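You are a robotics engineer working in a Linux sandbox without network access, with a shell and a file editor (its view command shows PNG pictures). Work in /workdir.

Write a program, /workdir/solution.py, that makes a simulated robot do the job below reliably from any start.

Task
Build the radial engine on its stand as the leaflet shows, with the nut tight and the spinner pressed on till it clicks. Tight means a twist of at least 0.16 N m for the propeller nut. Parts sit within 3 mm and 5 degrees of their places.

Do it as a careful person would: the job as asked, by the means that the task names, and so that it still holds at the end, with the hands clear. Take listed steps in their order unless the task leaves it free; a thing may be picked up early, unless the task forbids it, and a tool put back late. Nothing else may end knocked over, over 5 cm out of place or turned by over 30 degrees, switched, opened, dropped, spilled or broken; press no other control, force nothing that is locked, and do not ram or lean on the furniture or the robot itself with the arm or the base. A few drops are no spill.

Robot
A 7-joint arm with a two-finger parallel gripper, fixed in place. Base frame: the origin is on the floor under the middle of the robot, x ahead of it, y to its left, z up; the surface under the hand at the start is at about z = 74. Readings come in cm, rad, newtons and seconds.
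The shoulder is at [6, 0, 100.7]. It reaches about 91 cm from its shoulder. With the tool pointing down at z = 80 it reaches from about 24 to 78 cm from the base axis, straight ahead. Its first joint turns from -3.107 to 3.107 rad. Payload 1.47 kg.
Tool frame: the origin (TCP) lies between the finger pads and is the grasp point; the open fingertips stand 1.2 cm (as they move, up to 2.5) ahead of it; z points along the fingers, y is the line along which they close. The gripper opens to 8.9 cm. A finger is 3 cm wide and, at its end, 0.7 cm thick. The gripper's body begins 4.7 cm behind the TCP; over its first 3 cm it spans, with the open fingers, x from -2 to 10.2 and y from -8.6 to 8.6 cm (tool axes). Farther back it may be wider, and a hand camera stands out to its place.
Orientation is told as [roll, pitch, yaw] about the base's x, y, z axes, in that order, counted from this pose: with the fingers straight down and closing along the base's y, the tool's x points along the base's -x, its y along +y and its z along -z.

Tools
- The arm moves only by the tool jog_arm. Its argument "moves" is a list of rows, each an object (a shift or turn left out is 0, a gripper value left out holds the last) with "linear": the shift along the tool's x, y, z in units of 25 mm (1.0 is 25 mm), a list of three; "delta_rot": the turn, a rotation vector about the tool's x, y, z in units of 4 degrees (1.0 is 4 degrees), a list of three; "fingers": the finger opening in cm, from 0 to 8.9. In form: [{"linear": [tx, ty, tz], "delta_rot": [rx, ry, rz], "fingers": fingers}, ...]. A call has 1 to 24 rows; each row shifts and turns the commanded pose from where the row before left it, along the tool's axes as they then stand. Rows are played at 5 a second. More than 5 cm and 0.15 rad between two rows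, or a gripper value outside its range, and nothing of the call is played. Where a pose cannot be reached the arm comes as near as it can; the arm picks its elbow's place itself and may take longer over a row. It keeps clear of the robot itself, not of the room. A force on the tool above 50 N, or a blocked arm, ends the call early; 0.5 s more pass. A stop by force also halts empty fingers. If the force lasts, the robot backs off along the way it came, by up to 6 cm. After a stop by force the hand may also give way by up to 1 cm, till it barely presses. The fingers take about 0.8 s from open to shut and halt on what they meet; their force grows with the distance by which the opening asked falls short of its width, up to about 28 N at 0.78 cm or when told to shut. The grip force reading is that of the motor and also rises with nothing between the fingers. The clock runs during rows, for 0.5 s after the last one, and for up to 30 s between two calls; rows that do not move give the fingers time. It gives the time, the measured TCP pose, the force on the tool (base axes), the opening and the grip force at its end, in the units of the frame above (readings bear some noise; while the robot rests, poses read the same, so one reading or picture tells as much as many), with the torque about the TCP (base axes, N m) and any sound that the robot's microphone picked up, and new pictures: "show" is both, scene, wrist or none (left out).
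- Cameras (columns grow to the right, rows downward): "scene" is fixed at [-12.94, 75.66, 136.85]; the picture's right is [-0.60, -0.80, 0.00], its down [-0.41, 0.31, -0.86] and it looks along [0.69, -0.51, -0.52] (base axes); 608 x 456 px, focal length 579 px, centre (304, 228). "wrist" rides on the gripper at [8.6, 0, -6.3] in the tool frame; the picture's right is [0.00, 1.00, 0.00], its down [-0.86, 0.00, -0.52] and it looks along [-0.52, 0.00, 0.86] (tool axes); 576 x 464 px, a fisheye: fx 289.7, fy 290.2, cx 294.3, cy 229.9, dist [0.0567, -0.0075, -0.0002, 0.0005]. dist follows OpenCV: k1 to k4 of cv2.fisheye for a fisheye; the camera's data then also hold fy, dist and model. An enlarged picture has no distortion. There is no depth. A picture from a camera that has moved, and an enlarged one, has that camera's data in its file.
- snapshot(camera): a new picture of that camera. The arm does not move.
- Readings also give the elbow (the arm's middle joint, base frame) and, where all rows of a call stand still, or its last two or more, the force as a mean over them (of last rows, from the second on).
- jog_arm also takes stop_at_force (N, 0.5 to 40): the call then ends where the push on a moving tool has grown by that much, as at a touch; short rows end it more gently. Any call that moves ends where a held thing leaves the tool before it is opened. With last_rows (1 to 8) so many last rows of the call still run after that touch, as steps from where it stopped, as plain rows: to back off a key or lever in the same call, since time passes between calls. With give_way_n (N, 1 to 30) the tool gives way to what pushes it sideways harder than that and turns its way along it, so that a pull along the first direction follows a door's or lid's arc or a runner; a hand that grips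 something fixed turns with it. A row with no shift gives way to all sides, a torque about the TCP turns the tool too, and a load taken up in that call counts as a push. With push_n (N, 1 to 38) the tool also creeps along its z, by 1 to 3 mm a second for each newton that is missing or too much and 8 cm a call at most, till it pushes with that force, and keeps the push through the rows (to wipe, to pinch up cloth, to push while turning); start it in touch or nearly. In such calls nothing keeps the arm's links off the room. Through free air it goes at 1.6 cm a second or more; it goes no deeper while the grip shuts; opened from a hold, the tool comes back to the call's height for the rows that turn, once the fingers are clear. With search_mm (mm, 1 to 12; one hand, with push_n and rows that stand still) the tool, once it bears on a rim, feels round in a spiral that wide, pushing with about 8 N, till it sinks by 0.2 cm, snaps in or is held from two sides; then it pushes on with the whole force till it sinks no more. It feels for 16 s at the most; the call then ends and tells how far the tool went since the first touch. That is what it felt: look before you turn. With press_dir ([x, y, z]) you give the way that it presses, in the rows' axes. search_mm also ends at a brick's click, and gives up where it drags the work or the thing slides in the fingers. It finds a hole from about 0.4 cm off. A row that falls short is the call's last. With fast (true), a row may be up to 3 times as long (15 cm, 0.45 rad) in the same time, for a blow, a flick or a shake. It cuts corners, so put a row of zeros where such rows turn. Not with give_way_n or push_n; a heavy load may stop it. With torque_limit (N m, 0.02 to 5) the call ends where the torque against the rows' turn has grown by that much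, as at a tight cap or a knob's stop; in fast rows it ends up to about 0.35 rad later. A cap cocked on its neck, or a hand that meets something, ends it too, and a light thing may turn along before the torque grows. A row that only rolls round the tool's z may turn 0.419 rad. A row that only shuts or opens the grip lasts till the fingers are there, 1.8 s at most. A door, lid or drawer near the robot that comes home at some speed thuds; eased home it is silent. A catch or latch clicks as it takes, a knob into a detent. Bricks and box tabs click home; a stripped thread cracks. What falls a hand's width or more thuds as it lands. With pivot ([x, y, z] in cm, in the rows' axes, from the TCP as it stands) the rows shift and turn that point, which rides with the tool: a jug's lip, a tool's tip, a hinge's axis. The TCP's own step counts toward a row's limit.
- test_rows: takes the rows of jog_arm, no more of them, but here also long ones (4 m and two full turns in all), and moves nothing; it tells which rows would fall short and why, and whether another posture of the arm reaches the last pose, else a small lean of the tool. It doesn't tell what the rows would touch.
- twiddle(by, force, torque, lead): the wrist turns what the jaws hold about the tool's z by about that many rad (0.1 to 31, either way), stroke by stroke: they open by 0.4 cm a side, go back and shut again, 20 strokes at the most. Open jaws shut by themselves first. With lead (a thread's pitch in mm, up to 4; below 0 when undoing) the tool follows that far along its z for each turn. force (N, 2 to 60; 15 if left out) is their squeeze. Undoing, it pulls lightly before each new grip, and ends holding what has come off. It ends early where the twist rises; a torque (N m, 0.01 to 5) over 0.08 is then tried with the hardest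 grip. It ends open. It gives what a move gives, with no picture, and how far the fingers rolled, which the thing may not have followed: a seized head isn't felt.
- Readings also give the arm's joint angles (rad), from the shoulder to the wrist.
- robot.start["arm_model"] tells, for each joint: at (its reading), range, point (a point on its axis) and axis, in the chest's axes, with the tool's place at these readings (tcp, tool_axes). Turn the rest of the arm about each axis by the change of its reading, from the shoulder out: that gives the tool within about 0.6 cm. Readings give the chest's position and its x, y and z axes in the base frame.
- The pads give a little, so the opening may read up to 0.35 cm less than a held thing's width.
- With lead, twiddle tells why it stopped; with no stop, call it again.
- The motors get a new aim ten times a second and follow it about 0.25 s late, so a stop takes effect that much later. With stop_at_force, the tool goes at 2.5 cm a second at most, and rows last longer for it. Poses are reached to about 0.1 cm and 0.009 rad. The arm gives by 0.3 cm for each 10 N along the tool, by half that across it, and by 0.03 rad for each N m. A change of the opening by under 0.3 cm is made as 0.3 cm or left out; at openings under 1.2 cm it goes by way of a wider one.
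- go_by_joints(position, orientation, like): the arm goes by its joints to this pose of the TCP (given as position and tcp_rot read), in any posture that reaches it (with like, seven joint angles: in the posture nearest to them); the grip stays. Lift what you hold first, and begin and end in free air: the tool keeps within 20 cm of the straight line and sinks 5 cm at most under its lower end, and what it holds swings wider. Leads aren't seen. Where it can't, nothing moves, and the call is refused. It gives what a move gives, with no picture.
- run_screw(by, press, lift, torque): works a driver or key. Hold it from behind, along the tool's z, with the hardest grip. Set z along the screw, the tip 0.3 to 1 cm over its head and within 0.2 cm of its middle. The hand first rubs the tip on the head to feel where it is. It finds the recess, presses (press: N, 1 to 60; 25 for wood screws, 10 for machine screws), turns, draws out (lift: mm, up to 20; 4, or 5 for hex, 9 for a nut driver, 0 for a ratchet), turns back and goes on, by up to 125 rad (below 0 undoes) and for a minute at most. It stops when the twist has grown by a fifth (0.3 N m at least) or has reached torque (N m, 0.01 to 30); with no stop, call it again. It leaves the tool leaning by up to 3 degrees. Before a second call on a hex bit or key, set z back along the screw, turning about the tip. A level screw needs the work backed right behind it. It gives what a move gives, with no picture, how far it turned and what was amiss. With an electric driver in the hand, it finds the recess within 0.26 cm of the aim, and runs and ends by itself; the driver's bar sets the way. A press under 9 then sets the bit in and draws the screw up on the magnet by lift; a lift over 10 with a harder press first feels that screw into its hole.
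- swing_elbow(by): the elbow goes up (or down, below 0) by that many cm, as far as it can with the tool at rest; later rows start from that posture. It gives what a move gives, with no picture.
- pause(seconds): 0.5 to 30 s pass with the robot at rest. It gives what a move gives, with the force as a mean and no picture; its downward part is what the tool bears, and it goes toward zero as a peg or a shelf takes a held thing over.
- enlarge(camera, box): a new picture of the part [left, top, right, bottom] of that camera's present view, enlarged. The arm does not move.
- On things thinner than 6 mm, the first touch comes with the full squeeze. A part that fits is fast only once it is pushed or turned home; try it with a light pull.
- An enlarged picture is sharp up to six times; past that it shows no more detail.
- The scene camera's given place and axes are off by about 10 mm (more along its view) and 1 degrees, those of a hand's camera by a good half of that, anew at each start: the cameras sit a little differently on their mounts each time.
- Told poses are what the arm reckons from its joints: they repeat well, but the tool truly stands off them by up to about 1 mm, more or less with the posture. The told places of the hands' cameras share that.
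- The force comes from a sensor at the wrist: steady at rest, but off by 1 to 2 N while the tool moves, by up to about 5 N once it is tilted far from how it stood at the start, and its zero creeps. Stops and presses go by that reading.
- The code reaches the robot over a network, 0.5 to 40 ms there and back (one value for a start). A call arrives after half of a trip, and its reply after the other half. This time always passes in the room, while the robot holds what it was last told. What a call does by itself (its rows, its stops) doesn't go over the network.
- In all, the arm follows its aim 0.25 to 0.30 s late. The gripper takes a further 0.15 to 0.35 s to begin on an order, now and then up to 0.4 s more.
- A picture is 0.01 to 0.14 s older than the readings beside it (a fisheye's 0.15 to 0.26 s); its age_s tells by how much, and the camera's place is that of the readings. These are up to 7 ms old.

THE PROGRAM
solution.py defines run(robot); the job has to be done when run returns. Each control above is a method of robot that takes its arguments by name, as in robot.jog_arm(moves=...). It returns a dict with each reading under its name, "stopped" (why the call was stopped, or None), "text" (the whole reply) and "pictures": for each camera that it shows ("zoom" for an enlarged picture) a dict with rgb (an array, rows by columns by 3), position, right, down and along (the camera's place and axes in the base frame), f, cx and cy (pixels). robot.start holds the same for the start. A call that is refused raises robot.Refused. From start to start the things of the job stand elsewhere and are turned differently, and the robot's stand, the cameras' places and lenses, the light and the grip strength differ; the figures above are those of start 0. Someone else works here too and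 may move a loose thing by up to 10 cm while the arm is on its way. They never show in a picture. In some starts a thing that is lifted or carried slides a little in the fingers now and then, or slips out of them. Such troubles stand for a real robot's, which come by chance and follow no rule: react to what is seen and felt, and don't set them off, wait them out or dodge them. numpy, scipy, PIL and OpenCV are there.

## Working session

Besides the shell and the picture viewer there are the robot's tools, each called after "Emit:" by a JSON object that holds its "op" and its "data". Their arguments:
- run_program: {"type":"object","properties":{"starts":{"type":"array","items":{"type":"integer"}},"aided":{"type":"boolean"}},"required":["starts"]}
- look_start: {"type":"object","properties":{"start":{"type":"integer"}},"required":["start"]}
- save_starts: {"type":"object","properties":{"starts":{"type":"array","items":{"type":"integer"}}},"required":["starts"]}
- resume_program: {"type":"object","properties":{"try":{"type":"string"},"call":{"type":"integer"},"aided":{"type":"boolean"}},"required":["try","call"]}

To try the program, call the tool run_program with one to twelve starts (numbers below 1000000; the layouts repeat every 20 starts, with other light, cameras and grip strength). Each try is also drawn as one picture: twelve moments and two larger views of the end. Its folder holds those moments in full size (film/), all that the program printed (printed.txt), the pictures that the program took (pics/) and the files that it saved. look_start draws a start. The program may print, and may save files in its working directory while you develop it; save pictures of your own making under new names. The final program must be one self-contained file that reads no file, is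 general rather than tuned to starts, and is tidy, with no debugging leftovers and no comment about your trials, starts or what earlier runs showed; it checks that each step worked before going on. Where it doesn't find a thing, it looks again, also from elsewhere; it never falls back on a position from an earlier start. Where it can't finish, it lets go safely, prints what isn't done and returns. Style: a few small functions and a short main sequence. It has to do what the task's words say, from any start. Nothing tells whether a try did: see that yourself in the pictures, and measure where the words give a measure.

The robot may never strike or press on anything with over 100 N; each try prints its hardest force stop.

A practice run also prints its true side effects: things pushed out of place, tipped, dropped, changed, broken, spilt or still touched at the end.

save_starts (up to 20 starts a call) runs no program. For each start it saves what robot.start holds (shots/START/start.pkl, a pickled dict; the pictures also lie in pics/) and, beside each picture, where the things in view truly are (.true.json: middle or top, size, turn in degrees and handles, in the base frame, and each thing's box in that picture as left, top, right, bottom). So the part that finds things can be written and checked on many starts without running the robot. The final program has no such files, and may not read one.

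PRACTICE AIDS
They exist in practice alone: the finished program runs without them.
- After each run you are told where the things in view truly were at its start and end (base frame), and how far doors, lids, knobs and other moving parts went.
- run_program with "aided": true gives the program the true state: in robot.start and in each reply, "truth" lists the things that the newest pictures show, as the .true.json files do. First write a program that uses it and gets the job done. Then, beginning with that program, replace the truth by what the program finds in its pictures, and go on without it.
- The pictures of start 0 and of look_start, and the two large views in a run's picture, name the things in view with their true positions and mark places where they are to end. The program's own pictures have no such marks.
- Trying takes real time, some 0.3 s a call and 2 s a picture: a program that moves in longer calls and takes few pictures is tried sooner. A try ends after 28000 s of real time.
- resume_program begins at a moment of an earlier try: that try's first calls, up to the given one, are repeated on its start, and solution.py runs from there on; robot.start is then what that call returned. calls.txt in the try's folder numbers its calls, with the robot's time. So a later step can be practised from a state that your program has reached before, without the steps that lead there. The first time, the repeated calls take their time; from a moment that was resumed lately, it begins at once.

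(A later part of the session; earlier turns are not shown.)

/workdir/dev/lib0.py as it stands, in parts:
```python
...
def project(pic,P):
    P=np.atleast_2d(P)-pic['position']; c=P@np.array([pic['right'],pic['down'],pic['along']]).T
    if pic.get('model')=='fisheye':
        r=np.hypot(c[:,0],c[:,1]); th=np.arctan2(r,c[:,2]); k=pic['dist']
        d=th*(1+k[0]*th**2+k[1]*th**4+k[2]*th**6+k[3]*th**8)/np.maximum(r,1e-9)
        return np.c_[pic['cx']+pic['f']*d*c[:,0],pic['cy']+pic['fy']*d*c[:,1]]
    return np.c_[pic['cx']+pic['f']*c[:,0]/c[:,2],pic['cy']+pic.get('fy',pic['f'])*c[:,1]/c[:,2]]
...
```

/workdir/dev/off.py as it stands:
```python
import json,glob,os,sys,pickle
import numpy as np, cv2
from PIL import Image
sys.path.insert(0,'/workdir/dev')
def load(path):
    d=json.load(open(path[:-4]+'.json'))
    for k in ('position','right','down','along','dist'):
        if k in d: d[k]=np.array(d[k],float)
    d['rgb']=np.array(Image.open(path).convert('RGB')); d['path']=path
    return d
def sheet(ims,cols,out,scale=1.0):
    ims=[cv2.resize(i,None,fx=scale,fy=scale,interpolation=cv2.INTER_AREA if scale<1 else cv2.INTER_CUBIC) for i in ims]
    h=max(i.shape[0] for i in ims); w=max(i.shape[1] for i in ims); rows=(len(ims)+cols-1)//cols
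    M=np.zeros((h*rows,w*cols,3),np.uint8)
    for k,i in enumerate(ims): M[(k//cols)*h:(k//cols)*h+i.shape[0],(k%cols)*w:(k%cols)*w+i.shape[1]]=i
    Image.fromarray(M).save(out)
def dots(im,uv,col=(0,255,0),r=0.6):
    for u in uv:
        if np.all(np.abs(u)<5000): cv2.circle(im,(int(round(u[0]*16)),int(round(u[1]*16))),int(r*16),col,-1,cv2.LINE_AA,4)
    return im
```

Emit:
{"op": "run_program", "data": {"starts": [20,21,22,23,24,25,26,27,28,29], "aided": true}}

```text
start 20: the program ran to its end; ended at 12 s after 6 calls; force stops 0; side effects: none; picture: runs/007_start20/film.png
truly, at the start (base frame, cm): exhaust ring middle [55.4, 3.5, 74.7], turned -147.0 degrees; cam gear middle [39.0, -16.2, 75.7], turned -39.0 degrees; nose case middle [40.3, -3.1, 75.5], turned 31.0 degrees; ignition ring middle [65.3, -12.5, 74.5], turned -83.0 degrees; drive washer middle [57.9, -17.6, 74.5], turned 101.0 degrees; two-blade propeller middle [54.7, 44.9, 74.6], turned -74.0 degrees; pressure washer middle [53.4, -19.2, 74.4], turned -92.0 degrees; engine cylinder middle [40.9, 7.2, 75.2], turned 14.0 degrees; engine cylinder middle [64.9, 22.6, 75.2], turned -51.0 degrees; engine cylinder middle [42.8, 31.6, 75.2], turned -49.0 degrees; engine cylinder middle [39.3, 44.2, 75.2], turned -80.0 degrees; engine cylinder middle [64.0, 31.5, 75.2], turned -120.0 degrees; engine cylinder middle [54.8, 62.3, 75.2], turned 178.0 degrees; engine cylinder middle [62.8, 46.5, 75.2], turned 94.0 degrees; propeller nut middle [46.6, -14.5, 74.5], turned -58.0 degrees; spinner middle [40.5, 21.8, 75.4], turned -78.0 degrees
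truly, at the end (base frame, cm): exhaust ring middle [55.4, 3.5, 74.7], turned -147.0 degrees; cam gear middle [39.0, -16.2, 75.7], turned -39.0 degrees; nose case middle [40.3, -3.1, 75.5], turned 31.0 degrees; ignition ring middle [65.3, -12.5, 74.5], turned -83.0 degrees; drive washer middle [57.9, -17.6, 74.5], turned 101.0 degrees; pressure washer middle [53.4, -19.2, 74.4], turned -92.0 degrees; engine cylinder middle [40.9, 7.2, 75.2], turned 14.0 degrees; engine cylinder middle [42.8, 31.6, 75.2], turned -49.0 degrees; propeller nut middle [46.6, -14.5, 74.5], turned -58.0 degrees; spinner middle [40.5, 21.8, 75.4], turned -78.0 degrees

start 21: the program ran to its end; ended at 11 s after 6 calls; force stops 0; side effects: none; picture: runs/007_start21/film.png
truly, at the start (base frame, cm): exhaust ring middle [23.6, -49.2, 74.7], turned -74.0 degrees; cam gear middle [39.7, -23.7, 75.7], turned 79.0 degrees; nose case middle [8.1, -45.2, 75.5], turned -133.0 degrees; ignition ring middle [14.8, -25.6, 74.5], turned 63.0 degrees; drive washer middle [12.4, -36.1, 74.5], turned -33.0 degrees; two-blade propeller middle [52.4, -21.2, 74.6], turned -134.0 degrees; pressure washer middle [-1.2, -47.4, 74.4], turned -27.0 degrees; engine cylinder middle [26.3, -18.8, 75.2], turned 40.0 degrees; engine cylinder middle [48.6, -13.7, 75.2], turned 31.0 degrees; engine cylinder middle [37.8, -15.2, 75.2], turned -21.0 degrees; engine cylinder middle [45.6, -3.3, 75.2], turned 15.0 degrees; engine cylinder middle [34.5, -7.6, 75.2], turned 14.0 degrees; engine cylinder middle [69.2, -25.8, 75.2], turned 176.0 degrees; engine cylinder middle [60.4, -3.7, 75.2], turned -148.0 degrees; propeller nut middle [29.2, -66.0, 74.5], turned 60.0 degrees; spinner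 middle [17.2, -66.5, 75.4], turned -101.0 degrees
truly, at the end (base frame, cm): exhaust ring middle [23.6, -49.2, 74.7], turned -74.0 degrees; cam gear middle [39.7, -23.7, 75.7], turned 79.0 degrees; nose case middle [8.1, -45.2, 75.5], turned -133.0 degrees; ignition ring middle [14.8, -25.6, 74.5], turned 63.0 degrees; drive washer middle [12.4, -36.1, 74.5], turned -33.0 degrees; two-blade propeller middle [52.4, -21.2, 74.6], turned -134.0 degrees; pressure washer middle [-1.2, -47.4, 74.4], turned -27.0 degrees; engine cylinder middle [26.3, -18.8, 75.2], turned 40.0 degrees; engine cylinder middle [48.6, -13.7, 75.2], turned 31.0 degrees; engine cylinder middle [37.8, -15.2, 75.2], turned -21.0 degrees; engine cylinder middle [45.6, -3.3, 75.2], turned 15.0 degrees; engine cylinder middle [34.5, -7.6, 75.2], turned 14.0 degrees; engine cylinder middle [69.2, -25.8, 75.2], turned 176.0 degrees; engine cylinder middle [60.4, -3.7, 75.2], turned -148.0 degrees; propeller nut middle [29.2, -66.0, 74.5], turned 60.0 degrees; spinner middle [17.2, -66.5, 75.4], turned -101.0 degrees

start 22: the program ran to its end; ended at 13 s after 6 calls; force stops 0; side effects: none; picture: runs/007_start22/film.png
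truly, at the start (base frame, cm): exhaust ring middle [57.3, 9.5, 74.7], turned -89.0 degrees; cam gear middle [38.7, -17.9, 75.7], turned -90.0 degrees; nose case middle [60.8, -19.0, 75.5], turned 32.0 degrees; ignition ring middle [61.2, -1.8, 74.5], turned -88.0 degrees; drive washer middle [48.6, -12.9, 74.5], turned -17.0 degrees; two-blade propeller middle [62.6, 55.5, 74.6], turned 9.0 degrees; pressure washer middle [47.9, -6.8, 74.4], turned 170.0 degrees; engine cylinder middle [63.8, 20.0, 75.2], turned -149.0 degrees; engine cylinder middle [64.5, 39.7, 75.2], turned -54.0 degrees; engine cylinder middle [43.7, 51.1, 75.2], turned 105.0 degrees; engine cylinder middle [41.8, 61.5, 75.2], turned -30.0 degrees; engine cylinder middle [53.4, 37.1, 75.2], turned 141.0 degrees; engine cylinder middle [40.0, 42.2, 75.2], turned 180.0 degrees; engine cylinder middle [52.8, 67.9, 75.2], turned 32.0 degrees; propeller nut middle [38.8, 20.0, 74.5], turned -105.0 degrees; spinner middle [38.7, 14.3, 75.4], turned -153.0 degrees
truly, at the end (base frame, cm): exhaust ring middle [57.3, 9.5, 74.7], turned -89.0 degrees; cam gear middle [38.7, -17.9, 75.7], turned -90.0 degrees; nose case middle [60.8, -19.0, 75.5], turned 32.0 degrees; ignition ring middle [61.2, -1.8, 74.5], turned -88.0 degrees; drive washer middle [48.6, -12.9, 74.5], turned -17.0 degrees; two-blade propeller middle [62.6, 55.5, 74.6], turned 9.0 degrees; pressure washer middle [47.9, -6.8, 74.4], turned 170.0 degrees; engine cylinder middle [63.8, 20.0, 75.2], turned -149.0 degrees; engine cylinder middle [64.5, 39.7, 75.2], turned -54.0 degrees; engine cylinder middle [43.7, 51.1, 75.2], turned 105.0 degrees; engine cylinder middle [41.8, 61.5, 75.2], turned -30.0 degrees; engine cylinder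 middle [53.4, 37.1, 75.2], turned 141.0 degrees; engine cylinder middle [40.0, 42.2, 75.2], turned 180.0 degrees; engine cylinder middle [52.8, 67.9, 75.2], turned 32.0 degrees; propeller nut middle [38.8, 20.0, 74.5], turned -105.0 degrees; spinner middle [38.7, 14.3, 75.4], turned -153.0 degrees

start 23: the program ran to its end; ended at 13 s after 6 calls; force stops 0; side effects: none; picture: runs/007_start23/film.png
truly, at the start (base frame, cm): exhaust ring middle [42.3, 36.3, 74.7], turned -42.0 degrees; cam gear middle [11.3, 42.5, 75.7], turned 98.0 degrees; nose case middle [27.8, 30.4, 75.5], turned -41.0 degrees; ignition ring middle [57.7, 10.7, 74.5], turned -30.0 degrees; drive washer middle [40.6, 21.2, 74.5], turned -176.0 degrees; two-blade propeller middle [14.4, 79.4, 74.6], turned 139.0 degrees; pressure washer middle [63.6, 25.3, 74.4], turned -126.0 degrees; engine cylinder middle [27.5, 63.3, 75.2], turned 79.0 degrees; engine cylinder middle [16.5, 36.9, 75.2], turned 122.0 degrees; engine cylinder middle [9.1, 68.0, 75.2], turned 28.0 degrees; engine cylinder middle [9.5, 52.6, 75.2], turned 73.0 degrees; engine cylinder middle [6.1, 58.8, 75.2], turned -145.0 degrees; engine cylinder middle [-1.6, 64.8, 75.2], turned 85.0 degrees; engine cylinder middle [1.6, 77.1, 75.2], turned -28.0 degrees; propeller nut middle [42.1, 14.8, 74.5], turned 96.0 degrees; spinner middle [49.0, 45.6, 75.4], turned 87.0 degrees
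truly, at the end (base frame, cm): exhaust ring middle [42.3, 36.3, 74.7], turned -42.0 degrees; cam gear middle [11.3, 42.5, 75.7], turned 98.0 degrees; nose case middle [27.8, 30.4, 75.5], turned -41.0 degrees; ignition ring middle [57.7, 10.7, 74.5], turned -30.0 degrees; drive washer middle [40.6, 21.2, 74.5], turned -176.0 degrees; two-blade propeller middle [14.4, 79.4, 74.6], turned 139.0 degrees; pressure washer middle [63.6, 25.3, 74.4], turned -126.0 degrees; engine cylinder middle [27.5, 63.3, 75.2], turned 79.0 degrees; engine cylinder middle [16.5, 36.9, 75.2], turned 122.0 degrees; engine cylinder middle [9.1, 68.0, 75.2], turned 28.0 degrees; engine cylinder middle [9.5, 52.6, 75.2], turned 73.0 degrees; engine cylinder middle [6.1, 58.8, 75.2], turned -145.0 degrees; engine cylinder middle [-1.6, 64.8, 75.2], turned 85.0 degrees; engine cylinder middle [1.6, 77.1, 75.2], turned -28.0 degrees; propeller nut middle [42.1, 14.8, 74.5], turned 96.0 degrees; spinner middle [49.0, 45.6, 75.4], turned 87.0 degrees

start 24: the program ran to its end; ended at 13 s after 6 calls; force stops 0; side effects: none; picture: runs/007_start24/film.png
truly, at the start (base frame, cm): exhaust ring middle [75.5, -19.1, 74.7], turned -158.0 degrees; cam gear middle [51.9, 4.6, 75.7], turned 44.0 degrees; nose case middle [57.7, -9.5, 75.5], turned -110.0 degrees; ignition ring middle [62.4, 2.4, 74.5], turned 105.0 degrees; drive washer middle [54.4, 30.1, 74.5], turned 162.0 degrees; two-blade propeller middle [70.9, 43.1, 74.6], turned -92.0 degrees; pressure washer middle [66.4, -6.9, 74.4], turned 121.0 degrees; engine cylinder middle [46.2, 26.0, 75.2], turned -68.0 degrees; engine cylinder middle [60.1, 37.3, 75.2], turned 119.0 degrees; engine cylinder middle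 [51.7, 48.9, 75.2], turned 63.0 degrees; engine cylinder middle [48.6, 39.2, 75.2], turned -120.0 degrees; engine cylinder middle [65.8, 34.8, 75.2], turned -88.0 degrees; engine cylinder middle [53.5, 62.9, 75.2], turned -115.0 degrees; engine cylinder middle [63.6, 54.2, 75.2], turned 131.0 degrees; propeller nut middle [45.4, -7.3, 74.5], turned 176.0 degrees; spinner middle [48.4, -15.1, 75.4], turned 172.0 degrees
truly, at the end (base frame, cm): exhaust ring middle [75.5, -19.1, 74.7], turned -158.0 degrees; cam gear middle [51.9, 4.6, 75.7], turned 44.0 degrees; nose case middle [57.7, -9.5, 75.5], turned -110.0 degrees; ignition ring middle [62.4, 2.4, 74.5], turned 105.0 degrees; drive washer middle [54.4, 30.1, 74.5], turned 162.0 degrees; two-blade propeller middle [70.9, 43.1, 74.6], turned -92.0 degrees; pressure washer middle [66.4, -6.9, 74.4], turned 121.0 degrees; engine cylinder middle [46.2, 26.0, 75.2], turned -68.0 degrees; engine cylinder middle [60.1, 37.3, 75.2], turned 119.0 degrees; engine cylinder middle [51.7, 48.9, 75.2], turned 63.0 degrees; engine cylinder middle [48.6, 39.2, 75.2], turned -120.0 degrees; engine cylinder middle [65.8, 34.8, 75.2], turned -88.0 degrees; engine cylinder middle [53.5, 62.9, 75.2], turned -115.0 degrees; engine cylinder middle [63.6, 54.2, 75.2], turned 131.0 degrees; propeller nut middle [45.4, -7.3, 74.5], turned 176.0 degrees; spinner middle [48.4, -15.1, 75.4], turned 172.0 degrees

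start 25: the program ran to its end; ended at 12 s after 6 calls; force stops 0; side effects: none; picture: runs/007_start25/film.png
truly, at the start (base frame, cm): exhaust ring middle [53.5, -3.1, 74.7], turned -88.0 degrees; cam gear middle [40.3, 19.9, 75.7], turned -17.0 degrees; nose case middle [45.6, -16.6, 75.5], turned -105.0 degrees; ignition ring middle [67.0, -12.2, 74.5], turned -106.0 degrees; drive washer middle [40.8, 2.4, 74.5], turned 57.0 degrees; two-blade propeller middle [61.5, 56.7, 74.6], turned 89.0 degrees; pressure washer middle [66.8, 4.1, 74.4], turned 137.0 degrees; engine cylinder middle [55.8, 40.4, 75.2], turned 115.0 degrees; engine cylinder middle [79.0, 42.7, 75.2], turned 108.0 degrees; engine cylinder middle [67.4, 26.0, 75.2], turned 52.0 degrees; engine cylinder middle [46.0, 45.0, 75.2], turned -129.0 degrees; engine cylinder middle [39.9, 31.6, 75.2], turned -170.0 degrees; engine cylinder middle [43.0, 58.2, 75.2], turned 158.0 degrees; engine cylinder middle [54.5, 56.1, 75.2], turned 23.0 degrees; propeller nut middle [45.3, 7.8, 74.5], turned 30.0 degrees; spinner middle [55.6, 8.5, 75.4], turned 146.0 degrees
truly, at the end (base frame, cm): exhaust ring middle [53.5, -3.1, 74.7], turned -88.0 degrees; cam gear middle [40.3, 19.9, 75.7], turned -17.0 degrees; nose case middle [45.6, -16.6, 75.5], turned -105.0 degrees; ignition ring middle [67.0, -12.2, 74.5], turned -106.0 degrees; drive washer middle [40.8, 2.4, 74.5], turned 57.0 degrees; two-blade propeller middle [61.5, 56.7, 74.6], turned 89.0 degrees; pressure washer middle [66.8, 4.1, 74.4], turned 137.0 degrees; engine cylinder middle [55.8, 40.4, 75.2], turned 115.0 degrees; engine cylinder middle [79.0, 42.7, 75.2], turned 108.0 degrees; engine cylinder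 middle [67.4, 26.0, 75.2], turned 52.0 degrees; engine cylinder middle [46.0, 45.0, 75.2], turned -129.0 degrees; engine cylinder middle [39.9, 31.6, 75.2], turned -170.0 degrees; engine cylinder middle [43.0, 58.2, 75.2], turned 158.0 degrees; engine cylinder middle [54.5, 56.1, 75.2], turned 23.0 degrees; propeller nut middle [45.3, 7.8, 74.5], turned 30.0 degrees; spinner middle [55.6, 8.5, 75.4], turned 146.0 degrees

start 26: the program ran to its end; ended at 12 s after 6 calls; force stops 0; side effects: none; picture: runs/007_start26/film.png
truly, at the start (base frame, cm): exhaust ring middle [61.1, -8.1, 74.7], turned 0.0 degrees; cam gear middle [60.6, 21.9, 75.7], turned 169.0 degrees; nose case middle [47.1, -10.8, 75.5], turned -46.0 degrees; ignition ring middle [77.6, -24.3, 74.5], turned 134.0 degrees; drive washer middle [55.0, -24.6, 74.5], turned -137.0 degrees; two-blade propeller middle [66.9, 34.7, 74.6], turned -93.0 degrees; pressure washer middle [54.4, -31.4, 74.4], turned 92.0 degrees; engine cylinder middle [45.2, 11.5, 75.2], turned -95.0 degrees; engine cylinder middle [53.2, 22.6, 75.2], turned -176.0 degrees; engine cylinder middle [46.4, 35.1, 75.2], turned -167.0 degrees; engine cylinder middle [49.2, 49.0, 75.2], turned 84.0 degrees; engine cylinder middle [55.6, 27.6, 75.2], turned 168.0 degrees; engine cylinder middle [77.3, 40.2, 75.2], turned -116.0 degrees; engine cylinder middle [42.2, 50.5, 75.2], turned 49.0 degrees; propeller nut middle [73.2, -1.7, 74.5], turned 163.0 degrees; spinner middle [48.7, -20.4, 75.4], turned -157.0 degrees
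truly, at the end (base frame, cm): exhaust ring middle [61.1, -8.1, 74.7], turned 0.0 degrees; cam gear middle [60.6, 21.9, 75.7], turned 169.0 degrees; nose case middle [47.1, -10.8, 75.5], turned -46.0 degrees; ignition ring middle [77.6, -24.3, 74.5], turned 134.0 degrees; drive washer middle [55.0, -24.6, 74.5], turned -137.0 degrees; two-blade propeller middle [66.9, 34.7, 74.6], turned -93.0 degrees; pressure washer middle [54.4, -31.4, 74.4], turned 92.0 degrees; engine cylinder middle [45.2, 11.5, 75.2], turned -95.0 degrees; engine cylinder middle [53.2, 22.6, 75.2], turned -176.0 degrees; engine cylinder middle [46.4, 35.1, 75.2], turned -167.0 degrees; engine cylinder middle [49.2, 49.0, 75.2], turned 84.0 degrees; engine cylinder middle [55.6, 27.6, 75.2], turned 168.0 degrees; engine cylinder middle [77.3, 40.2, 75.2], turned -116.0 degrees; engine cylinder middle [42.2, 50.5, 75.2], turned 49.0 degrees; propeller nut middle [73.2, -1.7, 74.5], turned 163.0 degrees; spinner middle [48.7, -20.4, 75.4], turned -157.0 degrees

start 27: the program ran to its end; ended at 13 s after 6 calls; force stops 0; side effects: none; picture: runs/007_start27/film.png
truly, at the start (base frame, cm): exhaust ring middle [61.5, 29.4, 74.7], turned -126.0 degrees; cam gear middle [31.2, 31.3, 75.7], turned 65.0 degrees; nose case middle [51.0, 47.2, 75.5], turned 28.0 degrees; ignition ring middle [65.0, 10.0, 74.5], turned -80.0 degrees; drive washer middle [57.7, 42.6, 74.5], turned 131.0 degrees; two-blade propeller middle [23.2, 75.8, 74.6], turned 130.0 degrees; pressure washer middle [79.7, 33.0, 74.4], turned -78.0 degrees; engine cylinder middle [23.1, 57.2, 75.2], turned 68.0 degrees; engine cylinder middle [2.6, 62.2, 75.2], turned 129.0 degrees; engine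 cylinder middle [16.9, 70.3, 75.2], turned 117.0 degrees; engine cylinder middle [21.7, 40.3, 75.2], turned -40.0 degrees; engine cylinder middle [13.6, 50.0, 75.2], turned -123.0 degrees; engine cylinder middle [32.0, 56.5, 75.2], turned 62.0 degrees; engine cylinder middle [39.6, 63.2, 75.2], turned -56.0 degrees; propeller nut middle [44.1, 26.4, 74.5], turned 91.0 degrees; spinner middle [49.3, 23.9, 75.4], turned 73.0 degrees
truly, at the end (base frame, cm): exhaust ring middle [61.5, 29.4, 74.7], turned -126.0 degrees; cam gear middle [31.2, 31.3, 75.7], turned 65.0 degrees; nose case middle [51.0, 47.2, 75.5], turned 28.0 degrees; ignition ring middle [65.0, 10.0, 74.5], turned -80.0 degrees; drive washer middle [57.7, 42.6, 74.5], turned 131.0 degrees; two-blade propeller middle [23.2, 75.8, 74.6], turned 130.0 degrees; pressure washer middle [79.7, 33.0, 74.4], turned -78.0 degrees; engine cylinder middle [23.1, 57.2, 75.2], turned 68.0 degrees; engine cylinder middle [2.6, 62.2, 75.2], turned 129.0 degrees; engine cylinder middle [16.9, 70.3, 75.2], turned 117.0 degrees; engine cylinder middle [21.7, 40.3, 75.2], turned -40.0 degrees; engine cylinder middle [13.6, 50.0, 75.2], turned -123.0 degrees; engine cylinder middle [32.0, 56.5, 75.2], turned 62.0 degrees; engine cylinder middle [39.6, 63.2, 75.2], turned -56.0 degrees; propeller nut middle [44.1, 26.4, 74.5], turned 91.0 degrees; spinner middle [49.3, 23.9, 75.4], turned 73.0 degrees

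start 28: the program ran to its end; ended at 13 s after 6 calls; force stops 0; side effects: none; picture: runs/007_start28/film.png
truly, at the start (base frame, cm): exhaust ring middle [44.0, -30.8, 74.7], turned -138.0 degrees; cam gear middle [60.7, -28.8, 75.7], turned 113.0 degrees; nose case middle [37.0, -49.6, 75.5], turned 168.0 degrees; ignition ring middle [24.5, -29.0, 74.5], turned -11.0 degrees; drive washer middle [42.6, -16.4, 74.5], turned 53.0 degrees; two-blade propeller middle [83.2, -5.3, 74.6], turned 153.0 degrees; pressure washer middle [14.2, -40.5, 74.4], turned 95.0 degrees; engine cylinder middle [76.6, -17.6, 75.2], turned -44.0 degrees; engine cylinder middle [57.0, -6.0, 75.2], turned -172.0 degrees; engine cylinder middle [44.8, -8.4, 75.2], turned -76.0 degrees; engine cylinder middle [64.4, -1.8, 75.2], turned -111.0 degrees; engine cylinder middle [72.3, 13.1, 75.2], turned -153.0 degrees; engine cylinder middle [87.9, 11.3, 75.2], turned -171.0 degrees; engine cylinder middle [60.5, 7.6, 75.2], turned 56.0 degrees; propeller nut middle [27.9, -37.7, 74.5], turned -117.0 degrees; spinner middle [24.8, -48.0, 75.4], turned -173.0 degrees
truly, at the end (base frame, cm): exhaust ring middle [44.0, -30.8, 74.7], turned -138.0 degrees; cam gear middle [60.7, -28.8, 75.7], turned 113.0 degrees; nose case middle [37.0, -49.6, 75.5], turned 168.0 degrees; ignition ring middle [24.5, -29.0, 74.5], turned -11.0 degrees; drive washer middle [42.6, -16.4, 74.5], turned 53.0 degrees; two-blade propeller middle [83.2, -5.3, 74.6], turned 153.0 degrees; pressure washer middle [14.2, -40.5, 74.4], turned 95.0 degrees; engine cylinder middle [76.6, -17.6, 75.2], turned -44.0 degrees; engine cylinder middle [57.0, -6.0, 75.2], turned -172.0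 degrees; engine cylinder middle [44.8, -8.4, 75.2], turned -76.0 degrees; engine cylinder middle [64.4, -1.8, 75.2], turned -111.0 degrees; engine cylinder middle [72.3, 13.1, 75.2], turned -153.0 degrees; engine cylinder middle [87.9, 11.3, 75.2], turned -171.0 degrees; engine cylinder middle [60.5, 7.6, 75.2], turned 56.0 degrees; propeller nut middle [27.9, -37.7, 74.5], turned -117.0 degrees; spinner middle [24.8, -48.0, 75.4], turned -173.0 degrees
 t 12.5 p [ 32.68 -46.42 104.88] err [6.11 3.97 0.11] rerr [-0.0024 -0.0019  0.1339] q [-3.061 -0.78   1.587  1.501  0.541  1.545  1.312] F [0.  0.1 0. ] M [-0.01  0.    0.  ] w 8.87 0.1 stop None

start 29: the program ran to its end; ended at 12 s after 6 calls; force stops 0; side effects: none; picture: runs/007_start29/film.png
truly, at the start (base frame, cm): exhaust ring middle [46.7, 40.1, 74.7], turned 45.0 degrees; cam gear middle [10.7, 52.2, 75.7], turned -18.0 degrees; nose case middle [42.3, 25.5, 75.5], turned 51.0 degrees; ignition ring middle [57.3, 33.4, 74.5], turned 72.0 degrees; drive washer middle [19.0, 38.0, 74.5], turned 24.0 degrees; two-blade propeller middle [26.5, 72.0, 74.6], turned -48.0 degrees; pressure washer middle [32.1, 25.7, 74.4], turned 24.0 degrees; engine cylinder middle [9.0, 61.1, 75.2], turned 43.0 degrees; engine cylinder middle [41.3, 58.6, 75.2], turned -93.0 degrees; engine cylinder middle [-0.8, 61.1, 75.2], turned 145.0 degrees; engine cylinder middle [3.8, 77.2, 75.2], turned 171.0 degrees; engine cylinder middle [20.9, 60.8, 75.2], turned -105.0 degrees; engine cylinder middle [12.2, 69.7, 75.2], turned 27.0 degrees; engine cylinder middle [16.0, 46.0, 75.2], turned -166.0 degrees; propeller nut middle [50.6, 29.7, 74.5], turned 37.0 degrees; spinner middle [48.3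, 17.7, 75.4], turned -8.0 degrees
truly, at the end (base frame, cm): exhaust ring middle [46.7, 40.1, 74.7], turned 45.0 degrees; cam gear middle [10.7, 52.2, 75.7], turned -18.0 degrees; nose case middle [42.3, 25.5, 75.5], turned 51.0 degrees; ignition ring middle [57.3, 33.4, 74.5], turned 72.0 degrees; drive washer middle [19.0, 38.0, 74.5], turned 24.0 degrees; two-blade propeller middle [26.5, 72.0, 74.6], turned -48.0 degrees; pressure washer middle [32.1, 25.7, 74.4], turned 24.0 degrees; engine cylinder middle [9.0, 61.1, 75.2], turned 43.0 degrees; engine cylinder middle [41.3, 58.6, 75.2], turned -93.0 degrees; engine cylinder middle [-0.8, 61.1, 75.2], turned 145.0 degrees; engine cylinder middle [3.8, 77.2, 75.2], turned 171.0 degrees; engine cylinder middle [20.9, 60.8, 75.2], turned -105.0 degrees; engine cylinder middle [12.2, 69.7, 75.2], turned 27.0 degrees; engine cylinder middle [16.0, 46.0, 75.2], turned -166.0 degrees; propeller nut middle [50.6, 29.7, 74.5], turned 37.0 degrees; spinner middle [48.3, 17.7, 75.4], turned -8.0 degrees
```

```bash
cd /workdir/dev; cat > t3.py <<'EOF'
from off import *
from lib0 import *
def ortho(pics,c,half,res=0.2,z=75):
    xs=np.arange(-half,half,res); X,Y=np.meshgrid(xs+c[0],xs+c[1],indexing='ij'); P=np.stack([X,Y,np.full_like(X,z)],-1)
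    S=0;W=1e-9
    for p in pics:
        u=project(p,P.reshape(-1,3)).reshape(*X.shape,2).astype(np.float32)-.5
        im=cv2.remap(p['rgb'],u[...,0],u[...,1],cv2.INTER_LINEAR,borderMode=cv2.BORDER_REPLICATE)
        bg=cv2.resize(cv2.medianBlur(cv2.resize(im,None,fx=.25,fy=.25,interpolation=cv2.INTER_AREA),29),im.shape[1::-1])
        ok=(u[...,0]>15)&(u[...,0]<560)&(u[...,1]>2)&(u[...,1]<270)&(np.hypot(u[...,0]-294,u[...,1]-230)<310)
        d=(P-p['position']); w=ok*np.exp(-(d[...,0]**2+d[...,1]**2)/(2*9**2))*1e6
        S=S+w[...,None]*(im+8.)/(bg+8.); W=W+w
    return np.where(W[...,None]>1e-6,S/W[...,None],1)
if __name__=='__main__':
  ims=[]
  for s in (21,22,24,25,27,28):
    d=f'/workdir/runs/007_start{s}/'; pics=[load(p) for p in sorted(glob.glob(d+'pics/*wrist.png'))[1:]]
    T=pickle.load(open(d+'truth.pkl','rb')); P=np.array([t['centre'] for t in T]); c=(P.min(0)+P.max(0))/2
    ims.append(np.clip(ortho(pics,c,56)*200,0,255).astype(np.uint8)[::-1,::-1].copy())
  sheet(ims,3,'/workdir/v/a.png')
EOF
python3 t3.py
```

```text
(no output)
```

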